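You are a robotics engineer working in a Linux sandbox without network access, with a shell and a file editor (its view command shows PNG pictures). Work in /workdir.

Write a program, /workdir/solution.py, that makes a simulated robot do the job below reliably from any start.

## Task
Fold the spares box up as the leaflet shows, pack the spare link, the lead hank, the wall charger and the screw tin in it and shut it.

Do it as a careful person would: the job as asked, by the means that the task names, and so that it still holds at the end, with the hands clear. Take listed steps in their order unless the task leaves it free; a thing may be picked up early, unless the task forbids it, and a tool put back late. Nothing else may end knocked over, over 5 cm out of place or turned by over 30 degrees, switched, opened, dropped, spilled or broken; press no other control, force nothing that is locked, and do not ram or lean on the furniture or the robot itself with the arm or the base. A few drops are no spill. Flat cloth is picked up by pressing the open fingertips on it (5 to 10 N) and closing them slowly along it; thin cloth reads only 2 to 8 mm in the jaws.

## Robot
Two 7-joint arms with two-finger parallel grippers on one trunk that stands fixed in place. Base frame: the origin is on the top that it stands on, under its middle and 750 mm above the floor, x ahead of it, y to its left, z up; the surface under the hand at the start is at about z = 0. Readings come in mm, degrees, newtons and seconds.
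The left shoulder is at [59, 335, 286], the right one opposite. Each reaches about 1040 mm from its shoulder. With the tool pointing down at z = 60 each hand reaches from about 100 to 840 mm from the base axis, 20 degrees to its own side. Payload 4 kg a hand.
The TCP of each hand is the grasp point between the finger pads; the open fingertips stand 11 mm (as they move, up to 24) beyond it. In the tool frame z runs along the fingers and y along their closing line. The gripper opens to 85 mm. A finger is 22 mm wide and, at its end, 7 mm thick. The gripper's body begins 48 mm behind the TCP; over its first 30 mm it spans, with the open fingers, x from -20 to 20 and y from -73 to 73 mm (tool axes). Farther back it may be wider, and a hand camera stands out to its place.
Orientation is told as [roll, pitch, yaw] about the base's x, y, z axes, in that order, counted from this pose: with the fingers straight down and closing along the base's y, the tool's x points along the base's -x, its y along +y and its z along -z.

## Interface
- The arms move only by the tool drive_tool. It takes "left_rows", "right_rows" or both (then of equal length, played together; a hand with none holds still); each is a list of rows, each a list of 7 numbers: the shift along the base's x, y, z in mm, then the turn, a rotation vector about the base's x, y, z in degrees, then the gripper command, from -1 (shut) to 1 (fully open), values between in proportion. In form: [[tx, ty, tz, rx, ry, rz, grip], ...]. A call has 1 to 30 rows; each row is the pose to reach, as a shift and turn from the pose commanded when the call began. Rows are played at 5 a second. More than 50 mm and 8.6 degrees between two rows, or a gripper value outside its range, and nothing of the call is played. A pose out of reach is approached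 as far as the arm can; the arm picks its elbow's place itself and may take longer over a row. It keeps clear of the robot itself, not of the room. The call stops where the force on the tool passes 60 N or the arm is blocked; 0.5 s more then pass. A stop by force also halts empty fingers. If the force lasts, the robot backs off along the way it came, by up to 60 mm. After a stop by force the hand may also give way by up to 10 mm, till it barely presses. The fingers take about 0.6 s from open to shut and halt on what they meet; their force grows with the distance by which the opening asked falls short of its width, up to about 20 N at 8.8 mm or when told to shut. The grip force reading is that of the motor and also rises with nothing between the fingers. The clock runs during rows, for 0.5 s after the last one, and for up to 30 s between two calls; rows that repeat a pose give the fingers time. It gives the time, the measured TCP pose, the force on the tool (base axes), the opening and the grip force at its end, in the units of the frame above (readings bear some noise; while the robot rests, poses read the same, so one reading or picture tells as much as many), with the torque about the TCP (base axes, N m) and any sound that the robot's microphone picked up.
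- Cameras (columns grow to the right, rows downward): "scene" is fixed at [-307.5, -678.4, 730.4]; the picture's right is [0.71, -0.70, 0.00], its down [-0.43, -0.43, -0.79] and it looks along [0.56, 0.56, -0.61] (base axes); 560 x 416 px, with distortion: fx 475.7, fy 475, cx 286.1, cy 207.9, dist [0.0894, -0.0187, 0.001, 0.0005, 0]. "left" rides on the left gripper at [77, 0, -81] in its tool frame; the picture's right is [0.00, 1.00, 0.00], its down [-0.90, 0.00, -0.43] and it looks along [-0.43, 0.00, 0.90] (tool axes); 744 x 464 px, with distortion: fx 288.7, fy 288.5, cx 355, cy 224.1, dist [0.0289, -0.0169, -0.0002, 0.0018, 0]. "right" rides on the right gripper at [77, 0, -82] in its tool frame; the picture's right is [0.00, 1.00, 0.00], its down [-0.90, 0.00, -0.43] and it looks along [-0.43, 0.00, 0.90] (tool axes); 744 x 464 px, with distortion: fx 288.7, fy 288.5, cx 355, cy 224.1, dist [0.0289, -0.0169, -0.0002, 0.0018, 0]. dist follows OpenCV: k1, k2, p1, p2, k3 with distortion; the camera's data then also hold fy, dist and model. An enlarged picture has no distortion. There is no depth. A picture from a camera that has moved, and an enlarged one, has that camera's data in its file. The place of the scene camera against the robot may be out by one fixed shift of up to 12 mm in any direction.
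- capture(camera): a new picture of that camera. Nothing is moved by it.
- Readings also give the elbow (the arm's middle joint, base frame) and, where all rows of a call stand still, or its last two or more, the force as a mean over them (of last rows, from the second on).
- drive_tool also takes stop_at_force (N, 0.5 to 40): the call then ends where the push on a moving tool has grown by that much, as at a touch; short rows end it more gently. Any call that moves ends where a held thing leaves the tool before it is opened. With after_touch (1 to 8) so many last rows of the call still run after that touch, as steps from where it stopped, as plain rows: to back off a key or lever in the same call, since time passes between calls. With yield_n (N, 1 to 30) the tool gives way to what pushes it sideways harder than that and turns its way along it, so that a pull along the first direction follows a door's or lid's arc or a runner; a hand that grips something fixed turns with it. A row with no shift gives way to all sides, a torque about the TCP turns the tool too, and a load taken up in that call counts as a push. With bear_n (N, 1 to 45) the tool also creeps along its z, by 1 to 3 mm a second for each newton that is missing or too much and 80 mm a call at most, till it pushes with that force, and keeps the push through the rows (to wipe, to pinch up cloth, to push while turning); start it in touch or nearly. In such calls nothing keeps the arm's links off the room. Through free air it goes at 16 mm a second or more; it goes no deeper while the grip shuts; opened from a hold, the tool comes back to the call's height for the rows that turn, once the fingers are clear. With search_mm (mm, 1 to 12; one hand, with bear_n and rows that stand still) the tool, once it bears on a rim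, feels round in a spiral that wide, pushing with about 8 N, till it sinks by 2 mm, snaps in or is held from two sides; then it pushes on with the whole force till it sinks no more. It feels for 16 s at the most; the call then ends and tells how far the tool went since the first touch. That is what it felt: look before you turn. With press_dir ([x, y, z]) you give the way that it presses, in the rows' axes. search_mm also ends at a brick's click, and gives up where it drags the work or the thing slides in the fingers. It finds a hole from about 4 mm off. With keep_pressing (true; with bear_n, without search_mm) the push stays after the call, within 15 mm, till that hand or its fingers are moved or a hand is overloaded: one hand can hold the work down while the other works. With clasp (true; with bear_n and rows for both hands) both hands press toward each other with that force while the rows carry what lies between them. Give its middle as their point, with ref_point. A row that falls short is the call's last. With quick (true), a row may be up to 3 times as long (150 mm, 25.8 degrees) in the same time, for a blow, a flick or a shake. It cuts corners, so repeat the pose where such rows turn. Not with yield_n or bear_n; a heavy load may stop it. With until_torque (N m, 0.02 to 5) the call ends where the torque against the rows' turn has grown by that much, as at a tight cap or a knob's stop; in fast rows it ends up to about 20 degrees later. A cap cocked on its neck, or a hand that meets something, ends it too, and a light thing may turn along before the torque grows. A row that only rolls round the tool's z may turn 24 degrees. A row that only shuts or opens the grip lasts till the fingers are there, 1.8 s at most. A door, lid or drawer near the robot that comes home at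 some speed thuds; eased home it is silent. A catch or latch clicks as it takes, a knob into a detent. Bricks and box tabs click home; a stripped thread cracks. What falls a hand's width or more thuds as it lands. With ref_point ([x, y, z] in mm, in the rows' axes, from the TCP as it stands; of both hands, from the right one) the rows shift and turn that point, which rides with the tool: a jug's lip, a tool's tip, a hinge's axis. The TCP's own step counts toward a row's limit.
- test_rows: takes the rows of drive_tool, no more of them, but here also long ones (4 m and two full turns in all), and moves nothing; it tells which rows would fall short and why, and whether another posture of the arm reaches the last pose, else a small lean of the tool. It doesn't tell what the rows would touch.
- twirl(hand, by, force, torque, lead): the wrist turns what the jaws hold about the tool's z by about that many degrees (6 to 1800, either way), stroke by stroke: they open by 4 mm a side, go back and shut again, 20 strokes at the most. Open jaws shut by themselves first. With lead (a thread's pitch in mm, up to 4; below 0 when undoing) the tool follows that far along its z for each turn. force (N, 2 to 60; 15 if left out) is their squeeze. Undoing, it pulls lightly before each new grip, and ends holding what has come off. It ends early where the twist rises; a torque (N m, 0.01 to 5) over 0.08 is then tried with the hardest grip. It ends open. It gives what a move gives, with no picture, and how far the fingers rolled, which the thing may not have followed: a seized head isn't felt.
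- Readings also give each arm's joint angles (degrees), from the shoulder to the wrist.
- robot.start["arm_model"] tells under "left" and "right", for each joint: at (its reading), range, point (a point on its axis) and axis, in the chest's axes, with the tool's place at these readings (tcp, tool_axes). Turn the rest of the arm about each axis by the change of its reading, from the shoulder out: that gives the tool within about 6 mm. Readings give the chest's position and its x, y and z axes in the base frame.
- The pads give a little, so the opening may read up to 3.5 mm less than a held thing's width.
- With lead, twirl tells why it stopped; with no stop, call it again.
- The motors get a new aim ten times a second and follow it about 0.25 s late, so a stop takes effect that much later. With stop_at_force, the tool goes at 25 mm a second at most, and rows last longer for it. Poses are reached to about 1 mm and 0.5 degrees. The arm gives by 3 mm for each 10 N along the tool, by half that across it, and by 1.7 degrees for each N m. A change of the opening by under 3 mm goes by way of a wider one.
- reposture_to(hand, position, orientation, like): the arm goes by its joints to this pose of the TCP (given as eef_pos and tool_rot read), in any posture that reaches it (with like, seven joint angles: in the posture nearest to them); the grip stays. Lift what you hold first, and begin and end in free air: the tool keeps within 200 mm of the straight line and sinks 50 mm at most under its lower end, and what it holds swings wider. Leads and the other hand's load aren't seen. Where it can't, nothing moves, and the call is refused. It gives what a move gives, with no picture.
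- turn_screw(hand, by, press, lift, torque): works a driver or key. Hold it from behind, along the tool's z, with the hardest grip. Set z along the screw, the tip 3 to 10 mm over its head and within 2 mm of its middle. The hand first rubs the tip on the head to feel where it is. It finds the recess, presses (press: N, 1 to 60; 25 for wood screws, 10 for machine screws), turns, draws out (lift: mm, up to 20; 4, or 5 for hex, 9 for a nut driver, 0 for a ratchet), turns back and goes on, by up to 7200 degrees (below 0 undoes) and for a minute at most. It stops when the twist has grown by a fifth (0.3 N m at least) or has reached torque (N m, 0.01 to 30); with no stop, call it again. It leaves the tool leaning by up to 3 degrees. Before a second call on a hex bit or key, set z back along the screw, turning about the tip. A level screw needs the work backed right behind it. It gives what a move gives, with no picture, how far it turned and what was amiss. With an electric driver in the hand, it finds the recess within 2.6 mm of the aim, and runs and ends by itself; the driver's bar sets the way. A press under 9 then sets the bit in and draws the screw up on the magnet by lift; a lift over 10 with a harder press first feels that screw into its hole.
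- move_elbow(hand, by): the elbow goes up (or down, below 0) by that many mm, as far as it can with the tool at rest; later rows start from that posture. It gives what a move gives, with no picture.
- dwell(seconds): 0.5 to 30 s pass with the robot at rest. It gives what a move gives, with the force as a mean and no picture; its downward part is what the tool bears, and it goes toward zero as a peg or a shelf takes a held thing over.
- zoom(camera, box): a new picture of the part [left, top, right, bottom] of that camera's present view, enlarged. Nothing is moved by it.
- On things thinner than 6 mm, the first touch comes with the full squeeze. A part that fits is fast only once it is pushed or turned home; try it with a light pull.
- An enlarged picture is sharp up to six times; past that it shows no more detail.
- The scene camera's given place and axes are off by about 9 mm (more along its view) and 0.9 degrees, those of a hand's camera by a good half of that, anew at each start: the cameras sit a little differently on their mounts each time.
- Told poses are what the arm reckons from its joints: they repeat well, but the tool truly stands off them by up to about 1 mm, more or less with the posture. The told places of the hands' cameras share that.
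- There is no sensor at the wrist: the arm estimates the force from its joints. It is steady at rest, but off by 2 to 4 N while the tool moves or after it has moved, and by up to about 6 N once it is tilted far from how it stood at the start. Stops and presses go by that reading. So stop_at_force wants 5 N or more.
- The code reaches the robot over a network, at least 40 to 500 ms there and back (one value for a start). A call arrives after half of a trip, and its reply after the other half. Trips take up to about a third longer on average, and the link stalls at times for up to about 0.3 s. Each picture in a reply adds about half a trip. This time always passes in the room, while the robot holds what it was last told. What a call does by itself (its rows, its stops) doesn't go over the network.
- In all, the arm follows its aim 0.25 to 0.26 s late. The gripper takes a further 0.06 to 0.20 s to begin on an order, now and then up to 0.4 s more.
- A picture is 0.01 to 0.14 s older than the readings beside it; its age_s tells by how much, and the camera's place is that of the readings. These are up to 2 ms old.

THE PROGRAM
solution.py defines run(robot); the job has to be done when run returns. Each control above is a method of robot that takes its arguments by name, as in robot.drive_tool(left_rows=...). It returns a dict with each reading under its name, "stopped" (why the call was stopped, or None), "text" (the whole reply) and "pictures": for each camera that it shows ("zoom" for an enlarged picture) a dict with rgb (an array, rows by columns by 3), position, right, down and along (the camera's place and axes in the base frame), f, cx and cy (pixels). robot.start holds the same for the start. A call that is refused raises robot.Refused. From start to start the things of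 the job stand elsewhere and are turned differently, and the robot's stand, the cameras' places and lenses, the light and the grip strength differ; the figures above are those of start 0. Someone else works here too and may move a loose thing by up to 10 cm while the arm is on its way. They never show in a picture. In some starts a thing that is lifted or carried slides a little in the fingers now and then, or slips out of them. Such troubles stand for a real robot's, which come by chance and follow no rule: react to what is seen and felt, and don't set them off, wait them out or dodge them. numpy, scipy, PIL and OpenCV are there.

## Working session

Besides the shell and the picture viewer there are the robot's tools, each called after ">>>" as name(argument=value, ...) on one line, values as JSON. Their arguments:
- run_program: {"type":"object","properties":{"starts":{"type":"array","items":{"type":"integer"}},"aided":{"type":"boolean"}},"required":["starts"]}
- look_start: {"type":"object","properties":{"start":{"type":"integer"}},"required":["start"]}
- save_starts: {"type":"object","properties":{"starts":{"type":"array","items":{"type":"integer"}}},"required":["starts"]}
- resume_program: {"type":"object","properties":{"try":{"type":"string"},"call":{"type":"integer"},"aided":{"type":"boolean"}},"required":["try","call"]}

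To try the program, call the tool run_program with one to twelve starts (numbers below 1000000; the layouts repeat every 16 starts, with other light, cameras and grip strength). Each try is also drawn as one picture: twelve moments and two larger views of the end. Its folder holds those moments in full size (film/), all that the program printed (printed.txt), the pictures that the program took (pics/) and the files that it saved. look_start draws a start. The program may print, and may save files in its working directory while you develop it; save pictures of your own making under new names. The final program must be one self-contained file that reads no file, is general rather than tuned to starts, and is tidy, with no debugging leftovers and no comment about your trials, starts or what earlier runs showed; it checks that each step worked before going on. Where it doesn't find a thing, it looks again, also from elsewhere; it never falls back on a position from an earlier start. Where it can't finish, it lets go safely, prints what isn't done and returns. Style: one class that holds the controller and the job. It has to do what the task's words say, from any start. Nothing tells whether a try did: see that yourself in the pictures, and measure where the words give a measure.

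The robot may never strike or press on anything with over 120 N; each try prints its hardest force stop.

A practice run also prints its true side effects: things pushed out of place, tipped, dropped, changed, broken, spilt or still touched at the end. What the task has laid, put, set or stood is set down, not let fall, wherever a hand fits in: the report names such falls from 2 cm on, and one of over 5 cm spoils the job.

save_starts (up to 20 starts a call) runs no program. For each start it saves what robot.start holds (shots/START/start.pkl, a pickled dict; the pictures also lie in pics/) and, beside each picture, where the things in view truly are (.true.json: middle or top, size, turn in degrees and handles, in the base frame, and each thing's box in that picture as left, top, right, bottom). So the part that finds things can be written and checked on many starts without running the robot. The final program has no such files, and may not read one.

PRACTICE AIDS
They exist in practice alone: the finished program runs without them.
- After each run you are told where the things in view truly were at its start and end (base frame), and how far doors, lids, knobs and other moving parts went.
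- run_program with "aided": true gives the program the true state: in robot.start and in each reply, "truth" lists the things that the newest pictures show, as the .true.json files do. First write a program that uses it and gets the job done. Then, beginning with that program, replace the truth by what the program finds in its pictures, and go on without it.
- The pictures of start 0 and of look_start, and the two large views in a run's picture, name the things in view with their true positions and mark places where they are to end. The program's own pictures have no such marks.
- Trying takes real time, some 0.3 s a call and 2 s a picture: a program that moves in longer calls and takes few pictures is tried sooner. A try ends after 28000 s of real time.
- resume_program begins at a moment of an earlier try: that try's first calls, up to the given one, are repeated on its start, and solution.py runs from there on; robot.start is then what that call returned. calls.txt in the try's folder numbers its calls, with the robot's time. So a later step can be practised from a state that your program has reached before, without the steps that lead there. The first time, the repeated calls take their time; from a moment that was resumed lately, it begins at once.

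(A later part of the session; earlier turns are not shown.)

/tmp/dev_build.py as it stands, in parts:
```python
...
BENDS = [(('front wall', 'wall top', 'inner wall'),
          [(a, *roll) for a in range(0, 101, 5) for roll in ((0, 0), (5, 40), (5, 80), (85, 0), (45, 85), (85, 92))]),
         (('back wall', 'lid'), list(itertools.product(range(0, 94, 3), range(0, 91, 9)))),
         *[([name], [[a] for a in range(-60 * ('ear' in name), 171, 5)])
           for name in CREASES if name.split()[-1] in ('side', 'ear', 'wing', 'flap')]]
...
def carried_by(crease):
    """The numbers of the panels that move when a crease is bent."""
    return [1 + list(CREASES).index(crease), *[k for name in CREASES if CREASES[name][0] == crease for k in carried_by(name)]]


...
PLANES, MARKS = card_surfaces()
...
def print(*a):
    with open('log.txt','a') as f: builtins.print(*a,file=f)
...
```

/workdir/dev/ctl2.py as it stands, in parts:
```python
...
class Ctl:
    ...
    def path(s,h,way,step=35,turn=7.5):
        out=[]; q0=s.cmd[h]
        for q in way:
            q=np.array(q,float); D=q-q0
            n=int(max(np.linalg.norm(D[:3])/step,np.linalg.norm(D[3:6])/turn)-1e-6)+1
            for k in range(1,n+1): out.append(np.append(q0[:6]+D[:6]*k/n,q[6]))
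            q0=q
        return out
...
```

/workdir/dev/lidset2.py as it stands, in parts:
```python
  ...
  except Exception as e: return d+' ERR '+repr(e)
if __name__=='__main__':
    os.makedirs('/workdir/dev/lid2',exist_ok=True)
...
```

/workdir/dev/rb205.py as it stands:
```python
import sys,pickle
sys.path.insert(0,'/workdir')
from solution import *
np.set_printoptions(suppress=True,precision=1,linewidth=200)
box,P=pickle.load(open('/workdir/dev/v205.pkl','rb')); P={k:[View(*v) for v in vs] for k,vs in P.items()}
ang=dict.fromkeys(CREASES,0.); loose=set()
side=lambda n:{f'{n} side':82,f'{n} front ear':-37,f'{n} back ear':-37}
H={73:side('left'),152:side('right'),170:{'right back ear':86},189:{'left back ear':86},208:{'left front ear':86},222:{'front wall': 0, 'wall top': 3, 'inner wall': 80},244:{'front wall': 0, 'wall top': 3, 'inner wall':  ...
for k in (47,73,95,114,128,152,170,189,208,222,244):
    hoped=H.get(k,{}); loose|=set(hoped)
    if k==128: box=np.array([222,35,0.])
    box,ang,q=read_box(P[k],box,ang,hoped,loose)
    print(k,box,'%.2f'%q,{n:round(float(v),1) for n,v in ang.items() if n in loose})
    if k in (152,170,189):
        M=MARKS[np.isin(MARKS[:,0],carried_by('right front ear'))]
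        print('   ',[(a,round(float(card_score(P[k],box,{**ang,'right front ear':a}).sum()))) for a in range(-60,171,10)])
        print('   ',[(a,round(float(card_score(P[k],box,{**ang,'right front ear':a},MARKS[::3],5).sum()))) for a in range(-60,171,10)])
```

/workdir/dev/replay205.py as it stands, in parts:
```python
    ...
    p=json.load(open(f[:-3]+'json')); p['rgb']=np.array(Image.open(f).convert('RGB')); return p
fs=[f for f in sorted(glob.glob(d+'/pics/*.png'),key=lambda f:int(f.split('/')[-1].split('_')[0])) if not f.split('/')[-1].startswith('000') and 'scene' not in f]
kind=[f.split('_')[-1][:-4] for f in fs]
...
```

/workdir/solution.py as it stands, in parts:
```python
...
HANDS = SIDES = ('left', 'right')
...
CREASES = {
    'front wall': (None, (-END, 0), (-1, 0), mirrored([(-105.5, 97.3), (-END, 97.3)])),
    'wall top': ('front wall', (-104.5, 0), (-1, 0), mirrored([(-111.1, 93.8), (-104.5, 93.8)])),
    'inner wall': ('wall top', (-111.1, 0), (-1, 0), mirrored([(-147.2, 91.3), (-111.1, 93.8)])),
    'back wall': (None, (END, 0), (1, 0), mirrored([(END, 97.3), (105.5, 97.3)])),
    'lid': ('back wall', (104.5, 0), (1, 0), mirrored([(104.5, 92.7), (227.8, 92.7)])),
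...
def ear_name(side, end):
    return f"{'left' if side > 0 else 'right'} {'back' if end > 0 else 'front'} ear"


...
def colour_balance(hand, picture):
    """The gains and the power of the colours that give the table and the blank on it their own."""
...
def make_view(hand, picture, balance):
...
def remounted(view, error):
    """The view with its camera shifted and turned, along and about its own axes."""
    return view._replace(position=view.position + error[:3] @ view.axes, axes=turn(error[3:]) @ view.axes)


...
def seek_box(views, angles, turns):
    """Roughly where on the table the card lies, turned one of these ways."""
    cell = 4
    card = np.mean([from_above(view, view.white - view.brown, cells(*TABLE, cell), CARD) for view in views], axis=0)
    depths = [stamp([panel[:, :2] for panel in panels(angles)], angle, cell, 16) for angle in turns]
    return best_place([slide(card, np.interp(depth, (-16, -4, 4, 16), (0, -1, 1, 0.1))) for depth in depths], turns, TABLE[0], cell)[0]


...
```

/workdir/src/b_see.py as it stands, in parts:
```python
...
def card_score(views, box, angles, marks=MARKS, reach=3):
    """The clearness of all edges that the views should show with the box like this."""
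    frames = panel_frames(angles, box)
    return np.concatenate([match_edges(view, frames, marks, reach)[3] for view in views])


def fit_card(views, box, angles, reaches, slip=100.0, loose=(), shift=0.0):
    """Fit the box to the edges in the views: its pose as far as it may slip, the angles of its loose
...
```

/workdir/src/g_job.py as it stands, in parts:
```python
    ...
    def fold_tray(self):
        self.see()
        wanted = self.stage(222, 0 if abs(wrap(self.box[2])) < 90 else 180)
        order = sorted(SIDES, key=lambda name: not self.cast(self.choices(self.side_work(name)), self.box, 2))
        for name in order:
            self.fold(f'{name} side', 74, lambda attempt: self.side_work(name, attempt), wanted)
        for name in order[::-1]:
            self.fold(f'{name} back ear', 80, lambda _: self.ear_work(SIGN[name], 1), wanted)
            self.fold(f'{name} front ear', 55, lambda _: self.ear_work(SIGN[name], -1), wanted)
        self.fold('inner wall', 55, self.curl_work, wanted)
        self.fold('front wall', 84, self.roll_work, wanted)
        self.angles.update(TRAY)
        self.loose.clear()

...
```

```bash
cd /workdir; cat > dev/rb205b.py <<'EOF'
exec(open('/workdir/dev/rb205.py').read().split('for k in (47')[0])
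def traced(views, box, angles, hoped, loose):
    sh=lambda f:(round(float(f[0]),1),f[1],{n:round(float(v)) for n,v in f[2].items() if n in loose})
    def refined(box, angles, reaches=(8, 6, 4, 3)):
        box, angles, _ = fit_card(views, box, angles, reaches, loose=loose)
        return card_score(views, box, angles).sum(), box, angles
    guesses = [angles, {**angles, **hoped}][:1 + bool(hoped)]
    fits=[refined(fit_card(views, box, guess, (32, 24, 16, 10))[0], guess) for guess in guesses]
    for f in fits: print(' guess',*sh(f))
    best = max(fits, key=lambda fit: fit[0])
    for _ in range(3):
        before = best[0]
        for names, choices in (bend for bend in BENDS if bend[0][0] in loose):
            score, box, angles = best
            clear = card_score(views, box, angles, MARKS[np.isin(MARKS[:, 0], carried_by(names[0]))])
            print('  ',names,(clear < -0.1).sum(),(clear > 0.4).sum(),len(clear))
            if names[0] in hoped or (clear < -0.1).sum() > 4 + 0.15 * (clear > 0.4).sum():
                tries = [{**angles, **dict(zip(names, choice))} for choice in choices]
                other = refined(box, max(tries, key=lambda bent: card_score(views, box, bent, MARKS[::3], 5).sum()))
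                doubt = 10 + min(5 * abs(other[2]['lid'] - angles['lid']), 80)     # a bent lid looks much like a raised back wall
                print('     other',*sh(other))
                best = other if other[0] > score + doubt else best
        if best[0] == before:
            break
    _, box, angles = refined(*best[1:], (4, 3))
    return box, angles, card_score(views, box, angles).mean()
for k in (47,73,95,114,128,152,170,189):
    hoped=H.get(k,{}); loose|=set(hoped)
    if k==128: box=np.array([222,35,0.])
    box,ang,q=(traced if k>=170 else read_box)(P[k],box,ang,hoped,loose)
    print(k,box,'%.2f'%q,{n:round(float(v),1) for n,v in ang.items() if n in loose})
EOF
python3 dev/rb205b.py
```

```text
47 [191.6 -43.5  19.8] 0.77 {}
73 [192.  -43.7  19.8] 0.83 {'left side': 81.1, 'left front ear': -36.2, 'left back ear': -36.3}
95 [192.3 -43.5  19.8] 0.83 {'left side': 81.2, 'left front ear': -36.2, 'left back ear': -36.5}
114 [192.  -43.6  19.8] 0.82 {'left side': 80.9, 'left front ear': -36.4, 'left back ear': -36.2}
128 [221.8  35.1  -0.2] 0.81 {'left side': 81.7, 'left front ear': -36.9, 'left back ear': -36.4}
152 [221.5  36.1  -0.6] 0.86 {'left side': 81.7, 'left front ear': -37.0, 'left back ear': -36.2, 'right side': 83.3, 'right front ear': -38.1, 'right back ear': -36.5}
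 guess 421.4 [221.3  35.8  -0.7] {'left side': 82, 'left front ear': -37, 'left back ear': -36, 'right side': 81, 'right front ear': -38, 'right back ear': -37}
 guess 478.2 [221.2  35.8  -0.7] {'left side': 82, 'left front ear': -37, 'left back ear': -36, 'right side': 81, 'right front ear': -38, 'right back ear': 90}
   ['left side'] 3 98 102
   ['left front ear'] 0 18 18
   ['left back ear'] 2 32 34
   ['right side'] 8 138 152
   ['right front ear'] 8 25 36
     other 494.2 [221.3  35.9  -0.7] {'left side': 82, 'left front ear': -37, 'left back ear': -36, 'right side': 81, 'right front ear': 94, 'right back ear': 90}
   ['right back ear'] 0 27 30
     other 490.5 [221.3  35.9  -0.7] {'left side': 82, 'left front ear': -37, 'left back ear': -36, 'right side': 81, 'right front ear': 94, 'right back ear': 90}
   ['left side'] 3 119 123
   ['left front ear'] 0 18 18
   ['left back ear'] 2 31 33
   ['right side'] 23 137 165
   ['right front ear'] 22 25 48
     other 481.3 [221.3  35.9  -0.7] {'left side': 82, 'left front ear': -37, 'left back ear': -36, 'right side': 81, 'right front ear': 94, 'right back ear': 90}
   ['right back ear'] 0 27 30
     other 490.5 [221.3  35.9  -0.7] {'left side': 82, 'left front ear': -37, 'left back ear': -36, 'right side': 81, 'right front ear': 94, 'right back ear': 90}
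170 [221.3  35.8  -0.7] 0.82 {'left side': 81.7, 'left front ear': -36.8, 'left back ear': -35.7, 'right side': 80.9, 'right front ear': 93.5, 'right back ear': 90.3}
 guess 395.6 [220.4  37.7   0.7] {'left side': 81, 'left front ear': -36, 'left back ear': -36, 'right side': 81, 'right front ear': 94, 'right back ear': 90}
 guess 452.7 [220.3  37.7   0.7] {'left side': 81, 'left front ear': -36, 'left back ear': 89, 'right side': 81, 'right front ear': 94, 'right back ear': 90}
   ['left side'] 1 88 89
   ['left front ear'] 0 17 17
   ['left back ear'] 0 29 29
     other 452.9 [220.4  37.7   0.7] {'left side': 80, 'left front ear': -35, 'left back ear': 90, 'right side': 81, 'right front ear': 94, 'right back ear': 90}
   ['right side'] 19 134 154
   ['right front ear'] 18 19 38
     other 462.1 [220.4  37.8   0.7] {'left side': 81, 'left front ear': -35, 'left back ear': 90, 'right side': 81, 'right front ear': -38, 'right back ear': 90}
   ['right back ear'] 0 30 30
189 [220.4  37.7   0.7] 0.82 {'left side': 80.5, 'left front ear': -35.4, 'left back ear': 89.7, 'right side': 80.7, 'right front ear': 93.5, 'right back ear': 90.2}
```

```bash
cd /workdir; nproc; ls -d runs/09[0-9]_* runs/100_* | tr '\n' ' '; cat > dev/earset.py <<'EOF'
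import os; os.environ['OMP_NUM_THREADS']=os.environ['OPENBLAS_NUM_THREADS']='1'
import sys,json,glob,pickle
sys.path.insert(0,'/workdir')
from solution import *
from PIL import Image
cv2.setNumThreads(1)
def load(f):
    p=json.load(open(f[:-3]+'json')); p['rgb']=np.array(Image.open(f).convert('RGB')); return p
def prep(d):
    fs=[f for f in sorted(glob.glob(d+'/pics/*.png'),key=lambda f:int(f.split('/')[-1].split('_')[0])) if not f.split('/')[-1].startswith('000') and 'scene' not in f]
    kind=[f.split('_')[-1][:-4] for f in fs]
    bal={h:colour_balance(h,load(fs[kind.index(h)])) for h in HANDS}
    V=lambda k,h=None: make_view(h or kind[k],load(fs[k]),bal[h or kind[k]])
    z=kind.index('zoom'); ang=dict.fromkeys(CREASES,0.)
    views=[V(k) for k in range(4)]
    box,_,_=fit_card(views,seek_box(views,ang,range(-180,180,4)),ang,(16,12,8,5,3),shift=5)
    box,_,m=fit_card([V(k) for k in range(4,z-2)],box,ang,(24,16,12,8,8,5,5,3,3),shift=5)
    home=fit_card([remounted(V(z+i,h),m[h]) for i,h in enumerate(HANDS)],box,ang,(12,8,5,3,3),slip=0,shift=3)[2]
    pairs=[k for k in range(len(fs)-1) if kind[k]==kind[k+1]=='zoom']
    W=lambda k:[remounted(V(k+i,h),m[h]+home[h]) for i,h in enumerate(HANDS)]
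    return fs,pairs,W,box
EARS=[n for n in CREASES if 'ear' in n]
def own(views,box,ang,n): return card_score(views,box,ang,MARKS[np.isin(MARKS[:,0],carried_by(n))])
def one(d):
    fs,pairs,W,box=prep(d); out=[]
    base={**dict.fromkeys(CREASES,0.),'left side':82,'right side':82,**dict.fromkeys(EARS,-37)}
    loose={'left side','right side',*EARS}; started=False
    for k in pairs[3:20]:
        vs=W(k)
        b=seek_box(vs,base,[*range(-24,25,4),*range(156,205,4)])
        b=fit_card(vs,b,base,(32,24,16,10))[0]; b,a,_=fit_card(vs,b,base,(8,6,4,3),loose=loose)
        if min(card_score(vs,b,a,MARKS[MARKS[:,0]==1+list(CREASES).index(n)]).mean() for n in ('left side','right side'))<0.4 or min(a['left side'],a['right side'])<60: continue
        for n in EARS:
            if own(vs,b,a,n).mean()<0: a[n]=88
        b,a,_=fit_card(vs,b,a,(8,6,4,3),loose=loose)
        if card_score(vs,b,a).mean()<0.6: continue
        out.append((d,k,b,a))
        if all(a[n]>50 for n in EARS): break
    return out
if __name__=='__main__':
    from multiprocessing import Pool
    ds=sorted(glob.glob('/workdir/runs/09[34]_*')+glob.glob('/workdir/runs/100_*'))
    with Pool(os.cpu_count()) as p: R=p.map(one,ds,1)
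    pickle.dump(R,open('/workdir/dev/earset.pkl','wb'))
    for r in R:
        if r: print(r[0][0][-12:],[[int(x[3][n]) for n in EARS] for x in r])
EOF
time timeout 500 python3 dev/earset.py
```

```text
2
runs/090_start89 runs/090_start90 runs/090_start91 runs/090_start92 runs/090_start93 runs/090_start94 runs/090_start95 runs/091_start103 runs/091_start104 runs/091_start106 runs/091_start110 runs/091_start120 runs/091_start97 runs/091_start98 runs/091_start99 runs/092_start110 runs/093_start129 runs/093_start130 runs/093_start131 runs/093_start136 runs/093_start138 runs/093_start142 runs/093_start146 runs/093_start158 runs/094_start128 runs/094_start132 runs/094_start133 runs/094_start134 runs/094_start135 runs/094_start137 runs/094_start139 runs/094_start140 runs/095_start132 runs/096_start132 runs/097_start132 runs/098_start132 runs/099_start132 runs/100_start200 runs/100_start201 runs/100_start205 runs/100_start207 runs/100_start210 runs/100_start211 runs/100_start218 runs/100_start222 093_start129 [[-36, -37, -38, -36], [-35, 90, -38, -36], [85, 90, -38, -36], [86, 89, -38, -35], [86, 90, -38, 88]]
093_start130 [[-37, -37, -34, -36], [-36, -36, -34, 89], [-36, -36, 85, 89], [86, 89, 84, 89]]
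093_start131 [[-37, -37, -34, -37], [-37, 89, -35, -37], [86, 89, -35, -37], [86, 89, -36, 89], [86, 89, 83, 89]]
093_start136 [[-38, -36, -38, -35], [-38, -36, -38, 90], [86, 89, 84, 89]]
093_start138 [[-35, -36, -36, -36], [-36, -36, -36, 90], [-36, -36, 86, 90], [-36, 90, 86, 90]]
093_start142 [[-35, -35, -35, -37], [-33, 89, -35, -37], [86, 88, 84, 89]]
093_start146 [[-35, -35, -38, -37], [-36, -35, -38, 89], [-36, -35, 86, 89], [-36, 89, 86, 89]]
093_start158 [[-37, -37, -37, -37], [-37, 89, -37, -38], [86, 89, -38, -38], [86, 89, -38, -38], [86, 89, -38, 89], [86, 89, 86, 89]]
094_start128 [[-37, -37, -37, -37], [-38, -37, -37, 90], [-37, -37, -37, 90], [-37, -37, 86, 90], [-36, 90, 86, 90], [86, 90, 86, 90]]
094_start132 [[-36, -35, -37, -37], [-37, -35, -38, 90], [-37, -35, 85, 90], [-33, 90, 85, 89], [85, 90, 85, 89]]
094_start133 [[-38, -37, -37, -34], [-37, -37, -37, 89]]
094_start134 [[-36, -36, -37, -37], [-36, -36, -36, 90], [-37, -35, 87, 90], [-36, 90, 87, 90], [-37, 90, 87, 90], [-37, 89, 87, 89], [85, 90, 87, 89]]
094_start135 [[-38, -37, -37, -36], [-36, 89, -37, -35], [86, 89, -37, -35], [86, 89, -37, 90], [85, 89, 84, 90]]
094_start137 [[-36, -35, -37, -34], [-36, -35, -36, 89], [83, 89, 83, 88]]
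094_start139 [[-36, -35, -39, -36], [-36, 89, -39, -36], [85, 89, -39, -36], [85, 89, -39, 89], [85, 89, 83, 88]]
094_start140 [[-36, -35, -38, -36], [-36, -35, -37, 89], [84, 89, 84, 89]]
100_start200 [[-36, -35, -37, -35], [-36, -34, -37, 89]]
100_start201 [[-39, -37, -37, -36], [-39, -37, -37, 91], [88, 90, 84, 90]]
100_start205 [[-36, -36, -38, -36], [-36, -35, -37, 89], [-35, 89, -37, 89], [85, 89, -37, 90], [85, 89, -37, 89], [85, 88, -37, 89], [85, 89, -37, 89]]
100_start207 [[-37, -36, -38, -37], [-36, -36, -36, 88], [-36, -36, 84, 88], [-36, 89, 85, 88], [85, 89, 84, 88]]
100_start210 [[-35, -35, -36, -37], [-35, -35, -32, 87], [-35, -35, 85, 87], [-35, 89, 85, 87], [85, 89, 85, 87]]
100_start211 [[-36, -35, -35, -37], [-35, 89, -35, -37], [84, 89, 83, 89]]
100_start218 [[-38, -37, -36, -37], [-38, -37, -36, 90], [-38, -37, 87, 90], [86, 89, 87, 90]]
100_start222 [[-37, -37, -36, -38], [-36, 89, -36, -38], [86, 89, -37, -38], [86, 89, -37, -38], [86, 89, -37, 89], [86, 89, 86, 89]]
real	0m50.647s
user	1m35.962s
sys	0m1.061s
```

```bash
cd /workdir; cat > dev/earstat.py <<'EOF'
exec(open('/workdir/dev/earset.py').read().split("def one(d)")[0])
R=pickle.load(open('/workdir/dev/earset.pkl','rb'))
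def one(r):
    if not r: return []
    fs,pairs,W,_=prep(r[0][0]); out=[]
    for d,k,b,a in r:
        vs=W(k); T=card_score(vs,b,a).sum()
        for n in EARS:
            o=own(vs,b,a,n)
            far=[x for x in range(-60,171,5) if (x>50)!=(a[n]>50)]
            x=max(far,key=lambda x:card_score(vs,b,{**a,n:x},MARKS[::3],5).sum())
            b2,a2,_=fit_card(vs,b,{**a,n:x},(8,6,4,3),loose={'left side','right side',*EARS})
            o2=own(vs,b2,a2,n); T2=card_score(vs,b2,a2).sum(); T3=card_score(vs,b2,{**a2,n:a[n]}).sum()
            out.append((d[-12:],k,n,a[n],a2[n],T2-T,T2-T3,o.mean(),o2.mean(),o.sum(),o2.sum(),(o<-.1).sum()>4+.15*(o>.4).sum()))
    return out
from multiprocessing import Pool
with Pool(2) as p: S=sum(p.map(one,R,1),[])
pickle.dump(S,open('/workdir/dev/earstat.pkl','wb'))
for label,sel in (('splayed',lambda s:s[3]<50),('folded',lambda s:s[3]>50)):
    for e in ('front','back'):
        A=np.array([s[5:] for s in S if sel(s) and e in s[2]],float)
        print(label,e,len(A),'triggered',A[:,-1].sum())
        for nm,v in (('dT raw',A[:,0]),('dT like',A[:,1]),('own true',A[:,2]),('own phantom',A[:,3]),('d own mean',A[:,3]-A[:,2]),('d own sum',A[:,5]-A[:,4])):
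            print('   %-12s'%nm,np.percentile(v,[0,5,50,95,100]).round(2))
for s in sorted(S,key=lambda s:-s[5])[:12]: print(*[round(float(v),2) if not isinstance(v,str) else v for v in s])
EOF
time timeout 570 python3 dev/earstat.py
```

```text
splayed front 137 triggered 14.0
   dT raw       [-65.25 -41.52 -18.03   1.1   12.69]
   dT like      [-43.08 -39.75 -19.9    0.41   6.95]
   own true     [0.15 0.45 0.8  0.98 0.99]
   own phantom  [-0.23 -0.21  0.14  0.37  0.49]
   d own mean   [-1.13 -1.05 -0.77 -0.08  0.23]
   d own sum    [-40.75 -37.86 -18.75   1.13   8.61]
splayed back 91 triggered 1.0
   dT raw       [-60.41 -47.02 -38.97 -20.19  -1.33]
   dT like      [-49.42 -45.4  -38.96 -20.21 -17.86]
   own true     [0.5  0.81 0.93 0.98 0.98]
   own phantom  [-0.33 -0.21 -0.09  0.03  0.09]
   d own mean   [-1.31 -1.14 -1.01 -0.89 -0.61]
   d own sum    [-44.24 -38.73 -33.71 -16.99 -15.18]
folded front 73 triggered 0.0
   dT raw       [-75.64 -63.86 -45.47 -32.64 -17.5 ]
   dT like      [-74.77 -63.92 -43.77 -36.63 -34.51]
   own true     [0.71 0.81 0.95 0.99 0.99]
   own phantom  [-0.74 -0.72 -0.46 -0.2  -0.03]
   d own mean   [-1.7  -1.68 -1.36 -1.06 -0.9 ]
   d own sum    [-56.54 -55.18 -40.26 -33.41 -28.5 ]
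folded back 119 triggered 0.0
   dT raw       [-74.9  -64.23 -44.16 -36.05 -27.17]
   dT like      [-74.73 -65.23 -43.89 -37.16 -33.06]
   own true     [0.74 0.83 0.98 0.99 1.  ]
   own phantom  [-1.   -0.79 -0.38 -0.25  0.02]
   d own mean   [-1.96 -1.76 -1.35 -1.18 -0.9 ]
   d own sum    [-67.07 -55.38 -38.   -32.27 -27.42]
094_start132 41.0 left front ear -37.34 93.02 12.69 -8.12 0.97 0.25 16.55 8.82 0.0
100_start205 46.0 right front ear -38.0 93.62 11.07 -5.96 0.59 0.32 21.72 15.54 0.0
094_start128 41.0 left front ear -37.97 93.08 9.75 -12.43 0.95 0.19 18.14 7.14 0.0
093_start129 51.0 right front ear -38.53 94.26 5.68 6.95 0.15 0.38 5.45 14.06 1.0
093_start129 36.0 right front ear -38.28 93.78 2.23 0.96 0.29 0.36 10.63 12.57 1.0
094_start134 31.0 right front ear -36.97 94.84 2.06 -0.74 0.99 0.33 16.76 18.13 0.0
093_start129 46.0 right front ear -39.0 95.03 1.61 -1.39 0.26 0.29 9.73 10.84 1.0
094_start139 41.0 right front ear -39.26 94.2 0.97 1.49 0.55 0.47 20.29 21.53 0.0
094_start128 46.0 left front ear -36.59 93.65 0.8 -4.23 0.98 0.26 17.66 13.83 0.0
094_start137 41.0 right front ear -36.42 93.99 0.74 0.65 0.41 0.33 15.04 15.74 1.0
094_start137 36.0 right front ear -37.02 94.14 0.52 0.62 0.4 0.31 14.97 14.73 1.0
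094_start139 31.0 right front ear -39.09 94.26 0.52 0.36 0.53 0.45 19.63 20.82 0.0
real	0m36.882s
user	1m10.938s
sys	0m0.437s
```

```bash
cd /workdir; python3 - <<'EOF'
p='src/b_see.py'; s=open(p).read()
old="""        return card_score(views, box, angles).sum(), box, angles

    guesses"""
new="""        on_slots = sum(angles[ear_name(side, -1)] > 50 for side in (1, -1) if 'front wall' not in loose)
        return card_score(views, box, angles).sum() - 18 * on_slots, box, angles    # an open slot looks much like a folded ear

    guesses"""
assert s.count(old)==1; open(p,'w').write(s.replace(old,new))
p='src/g_job.py'; s=open(p).read()
old="""        for name in order[::-1]:
"""
new="""        for name in order[::-1] * 2:      # the second round makes sure that every ear has stayed in
"""
assert s.count(old)==1; open(p,'w').write(s.replace(old,new))
EOF
cd src; cat [a-y]_*.py > ../solution.py; cd ..; cp src_bak12/final_v4.py dev/old_v4.py
cat > dev/eartest.py <<'EOF'
exec(open('/workdir/dev/earset.py').read().split("def one(d)")[0])
sys.path.insert(0,'/workdir/dev'); import old_v4
R=pickle.load(open('/workdir/dev/earset.pkl','rb'))
loose={'left side','right side',*EARS}
def one(r):
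    if not r: return []
    fs,pairs,W,_=prep(r[0][0]); out=[]
    for d,k,b,a in r:
        vs=W(k); F=[n for n in EARS if 'front' in n]
        for label,former,hoped in (('sweep',{**a,**dict.fromkeys(F,-37)},None),):
            for n in F:
                res=[f(vs,b+(2,-2,1),{**a,n:-37},{n:86},loose)[1] for f in (old_v4.read_box,read_box)]
                out.append((d[-12:],k,n,a[n]>50,*[any((x[m]>50)!=(a[m]>50) for m in EARS) for x in res]))
        if all(a[n]<0 for n in EARS):
            for s in SIDES:
                h={f'{s} side':82,f'{s} front ear':-37,f'{s} back ear':-37}
                res=[f(vs,b+(2,-2,1),{**a,**dict.fromkeys(h,0.)},h,loose)[1] for f in (old_v4.read_box,read_box)]
                out.append((d[-12:],k,s,'side',*[any((x[m]>50)!=(a[m]>50) for m in EARS) for x in res]))
    return out
from multiprocessing import Pool
with Pool(2) as p: S=sum(p.map(one,R,1),[])
for kind in (True,False,'side'):
    A=[s for s in S if s[3]==kind]; print({True:'really folded',False:'failed sweep','side':'after side'}[kind],len(A),'old wrong',sum(s[4] for s in A),'new wrong',sum(s[5] for s in A),[s[:3] for s in A if s[5]])
EOF
python3 dev/rb205.py | grep -v '^    '; time timeout 560 python3 dev/eartest.py
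```

```text
47 [191.6 -43.5  19.8] 0.77 {}
73 [192.  -43.7  19.8] 0.83 {'left side': 81.1, 'left front ear': -36.2, 'left back ear': -36.3}
95 [192.3 -43.5  19.8] 0.83 {'left side': 81.2, 'left front ear': -36.2, 'left back ear': -36.5}
114 [192.  -43.6  19.8] 0.82 {'left side': 80.9, 'left front ear': -36.4, 'left back ear': -36.2}
128 [221.8  35.1  -0.2] 0.81 {'left side': 81.7, 'left front ear': -36.9, 'left back ear': -36.4}
152 [221.5  36.1  -0.6] 0.86 {'left side': 81.7, 'left front ear': -37.0, 'left back ear': -36.2, 'right side': 83.3, 'right front ear': -38.1, 'right back ear': -36.5}
170 [221.3  35.8  -0.7] 0.85 {'left side': 81.6, 'left front ear': -36.9, 'left back ear': -35.7, 'right side': 81.0, 'right front ear': -38.2, 'right back ear': 90.2}
189 [220.4  37.8   0.7] 0.84 {'left side': 80.5, 'left front ear': -35.4, 'left back ear': 89.7, 'right side': 80.7, 'right front ear': -37.6, 'right back ear': 90.2}
208 [220.6  38.5   0.7] 0.85 {'left side': 71.4, 'left front ear': 85.3, 'left back ear': 89.8, 'right side': 80.6, 'right front ear': -37.8, 'right back ear': 90.7}
222 [230.4  34.9   0.1] 0.74 {'front wall': -0.1, 'wall top': -0.1, 'inner wall': 0.1, 'left side': 82.5, 'left front ear': 85.4, 'left back ear': 89.4, 'right side': 80.5, 'right front ear': -37.4, 'right back ear': 90.3}
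244 [241.8  34.4  -1.4] 0.74 {'front wall': 0.3, 'wall top': 0.0, 'inner wall': 0.3, 'left side': 82.4, 'left front ear': 85.3, 'left back ear': 89.3, 'right side': 81.0, 'right front ear': -37.3, 'right back ear': 90.2}
really folded 73 old wrong 0 new wrong 0 []
failed sweep 137 old wrong 4 new wrong 0 []
after side 48 old wrong 0 new wrong 0 []
real	1m55.176s
user	3m42.937s
sys	0m1.053s
```

```bash
cd /workdir; cp solution.py src_bak12/final_v5.py; python3 -m pyflakes solution.py; awk 'length>150' solution.py | wc -l; diff src_bak12/final_v4.py solution.py
```

```text
0
523c523,524
<         return card_score(views, box, angles).sum(), box, angles
---
>         on_slots = sum(angles[ear_name(side, -1)] > 50 for side in (1, -1) if 'front wall' not in loose)
>         return card_score(views, box, angles).sum() - 18 * on_slots, box, angles    # an open slot looks much like a folded ear
1613c1614
<         for name in order[::-1]:
---
>         for name in order[::-1] * 2:      # the second round makes sure that every ear has stayed in
python3.13: No module named pyflakes
```

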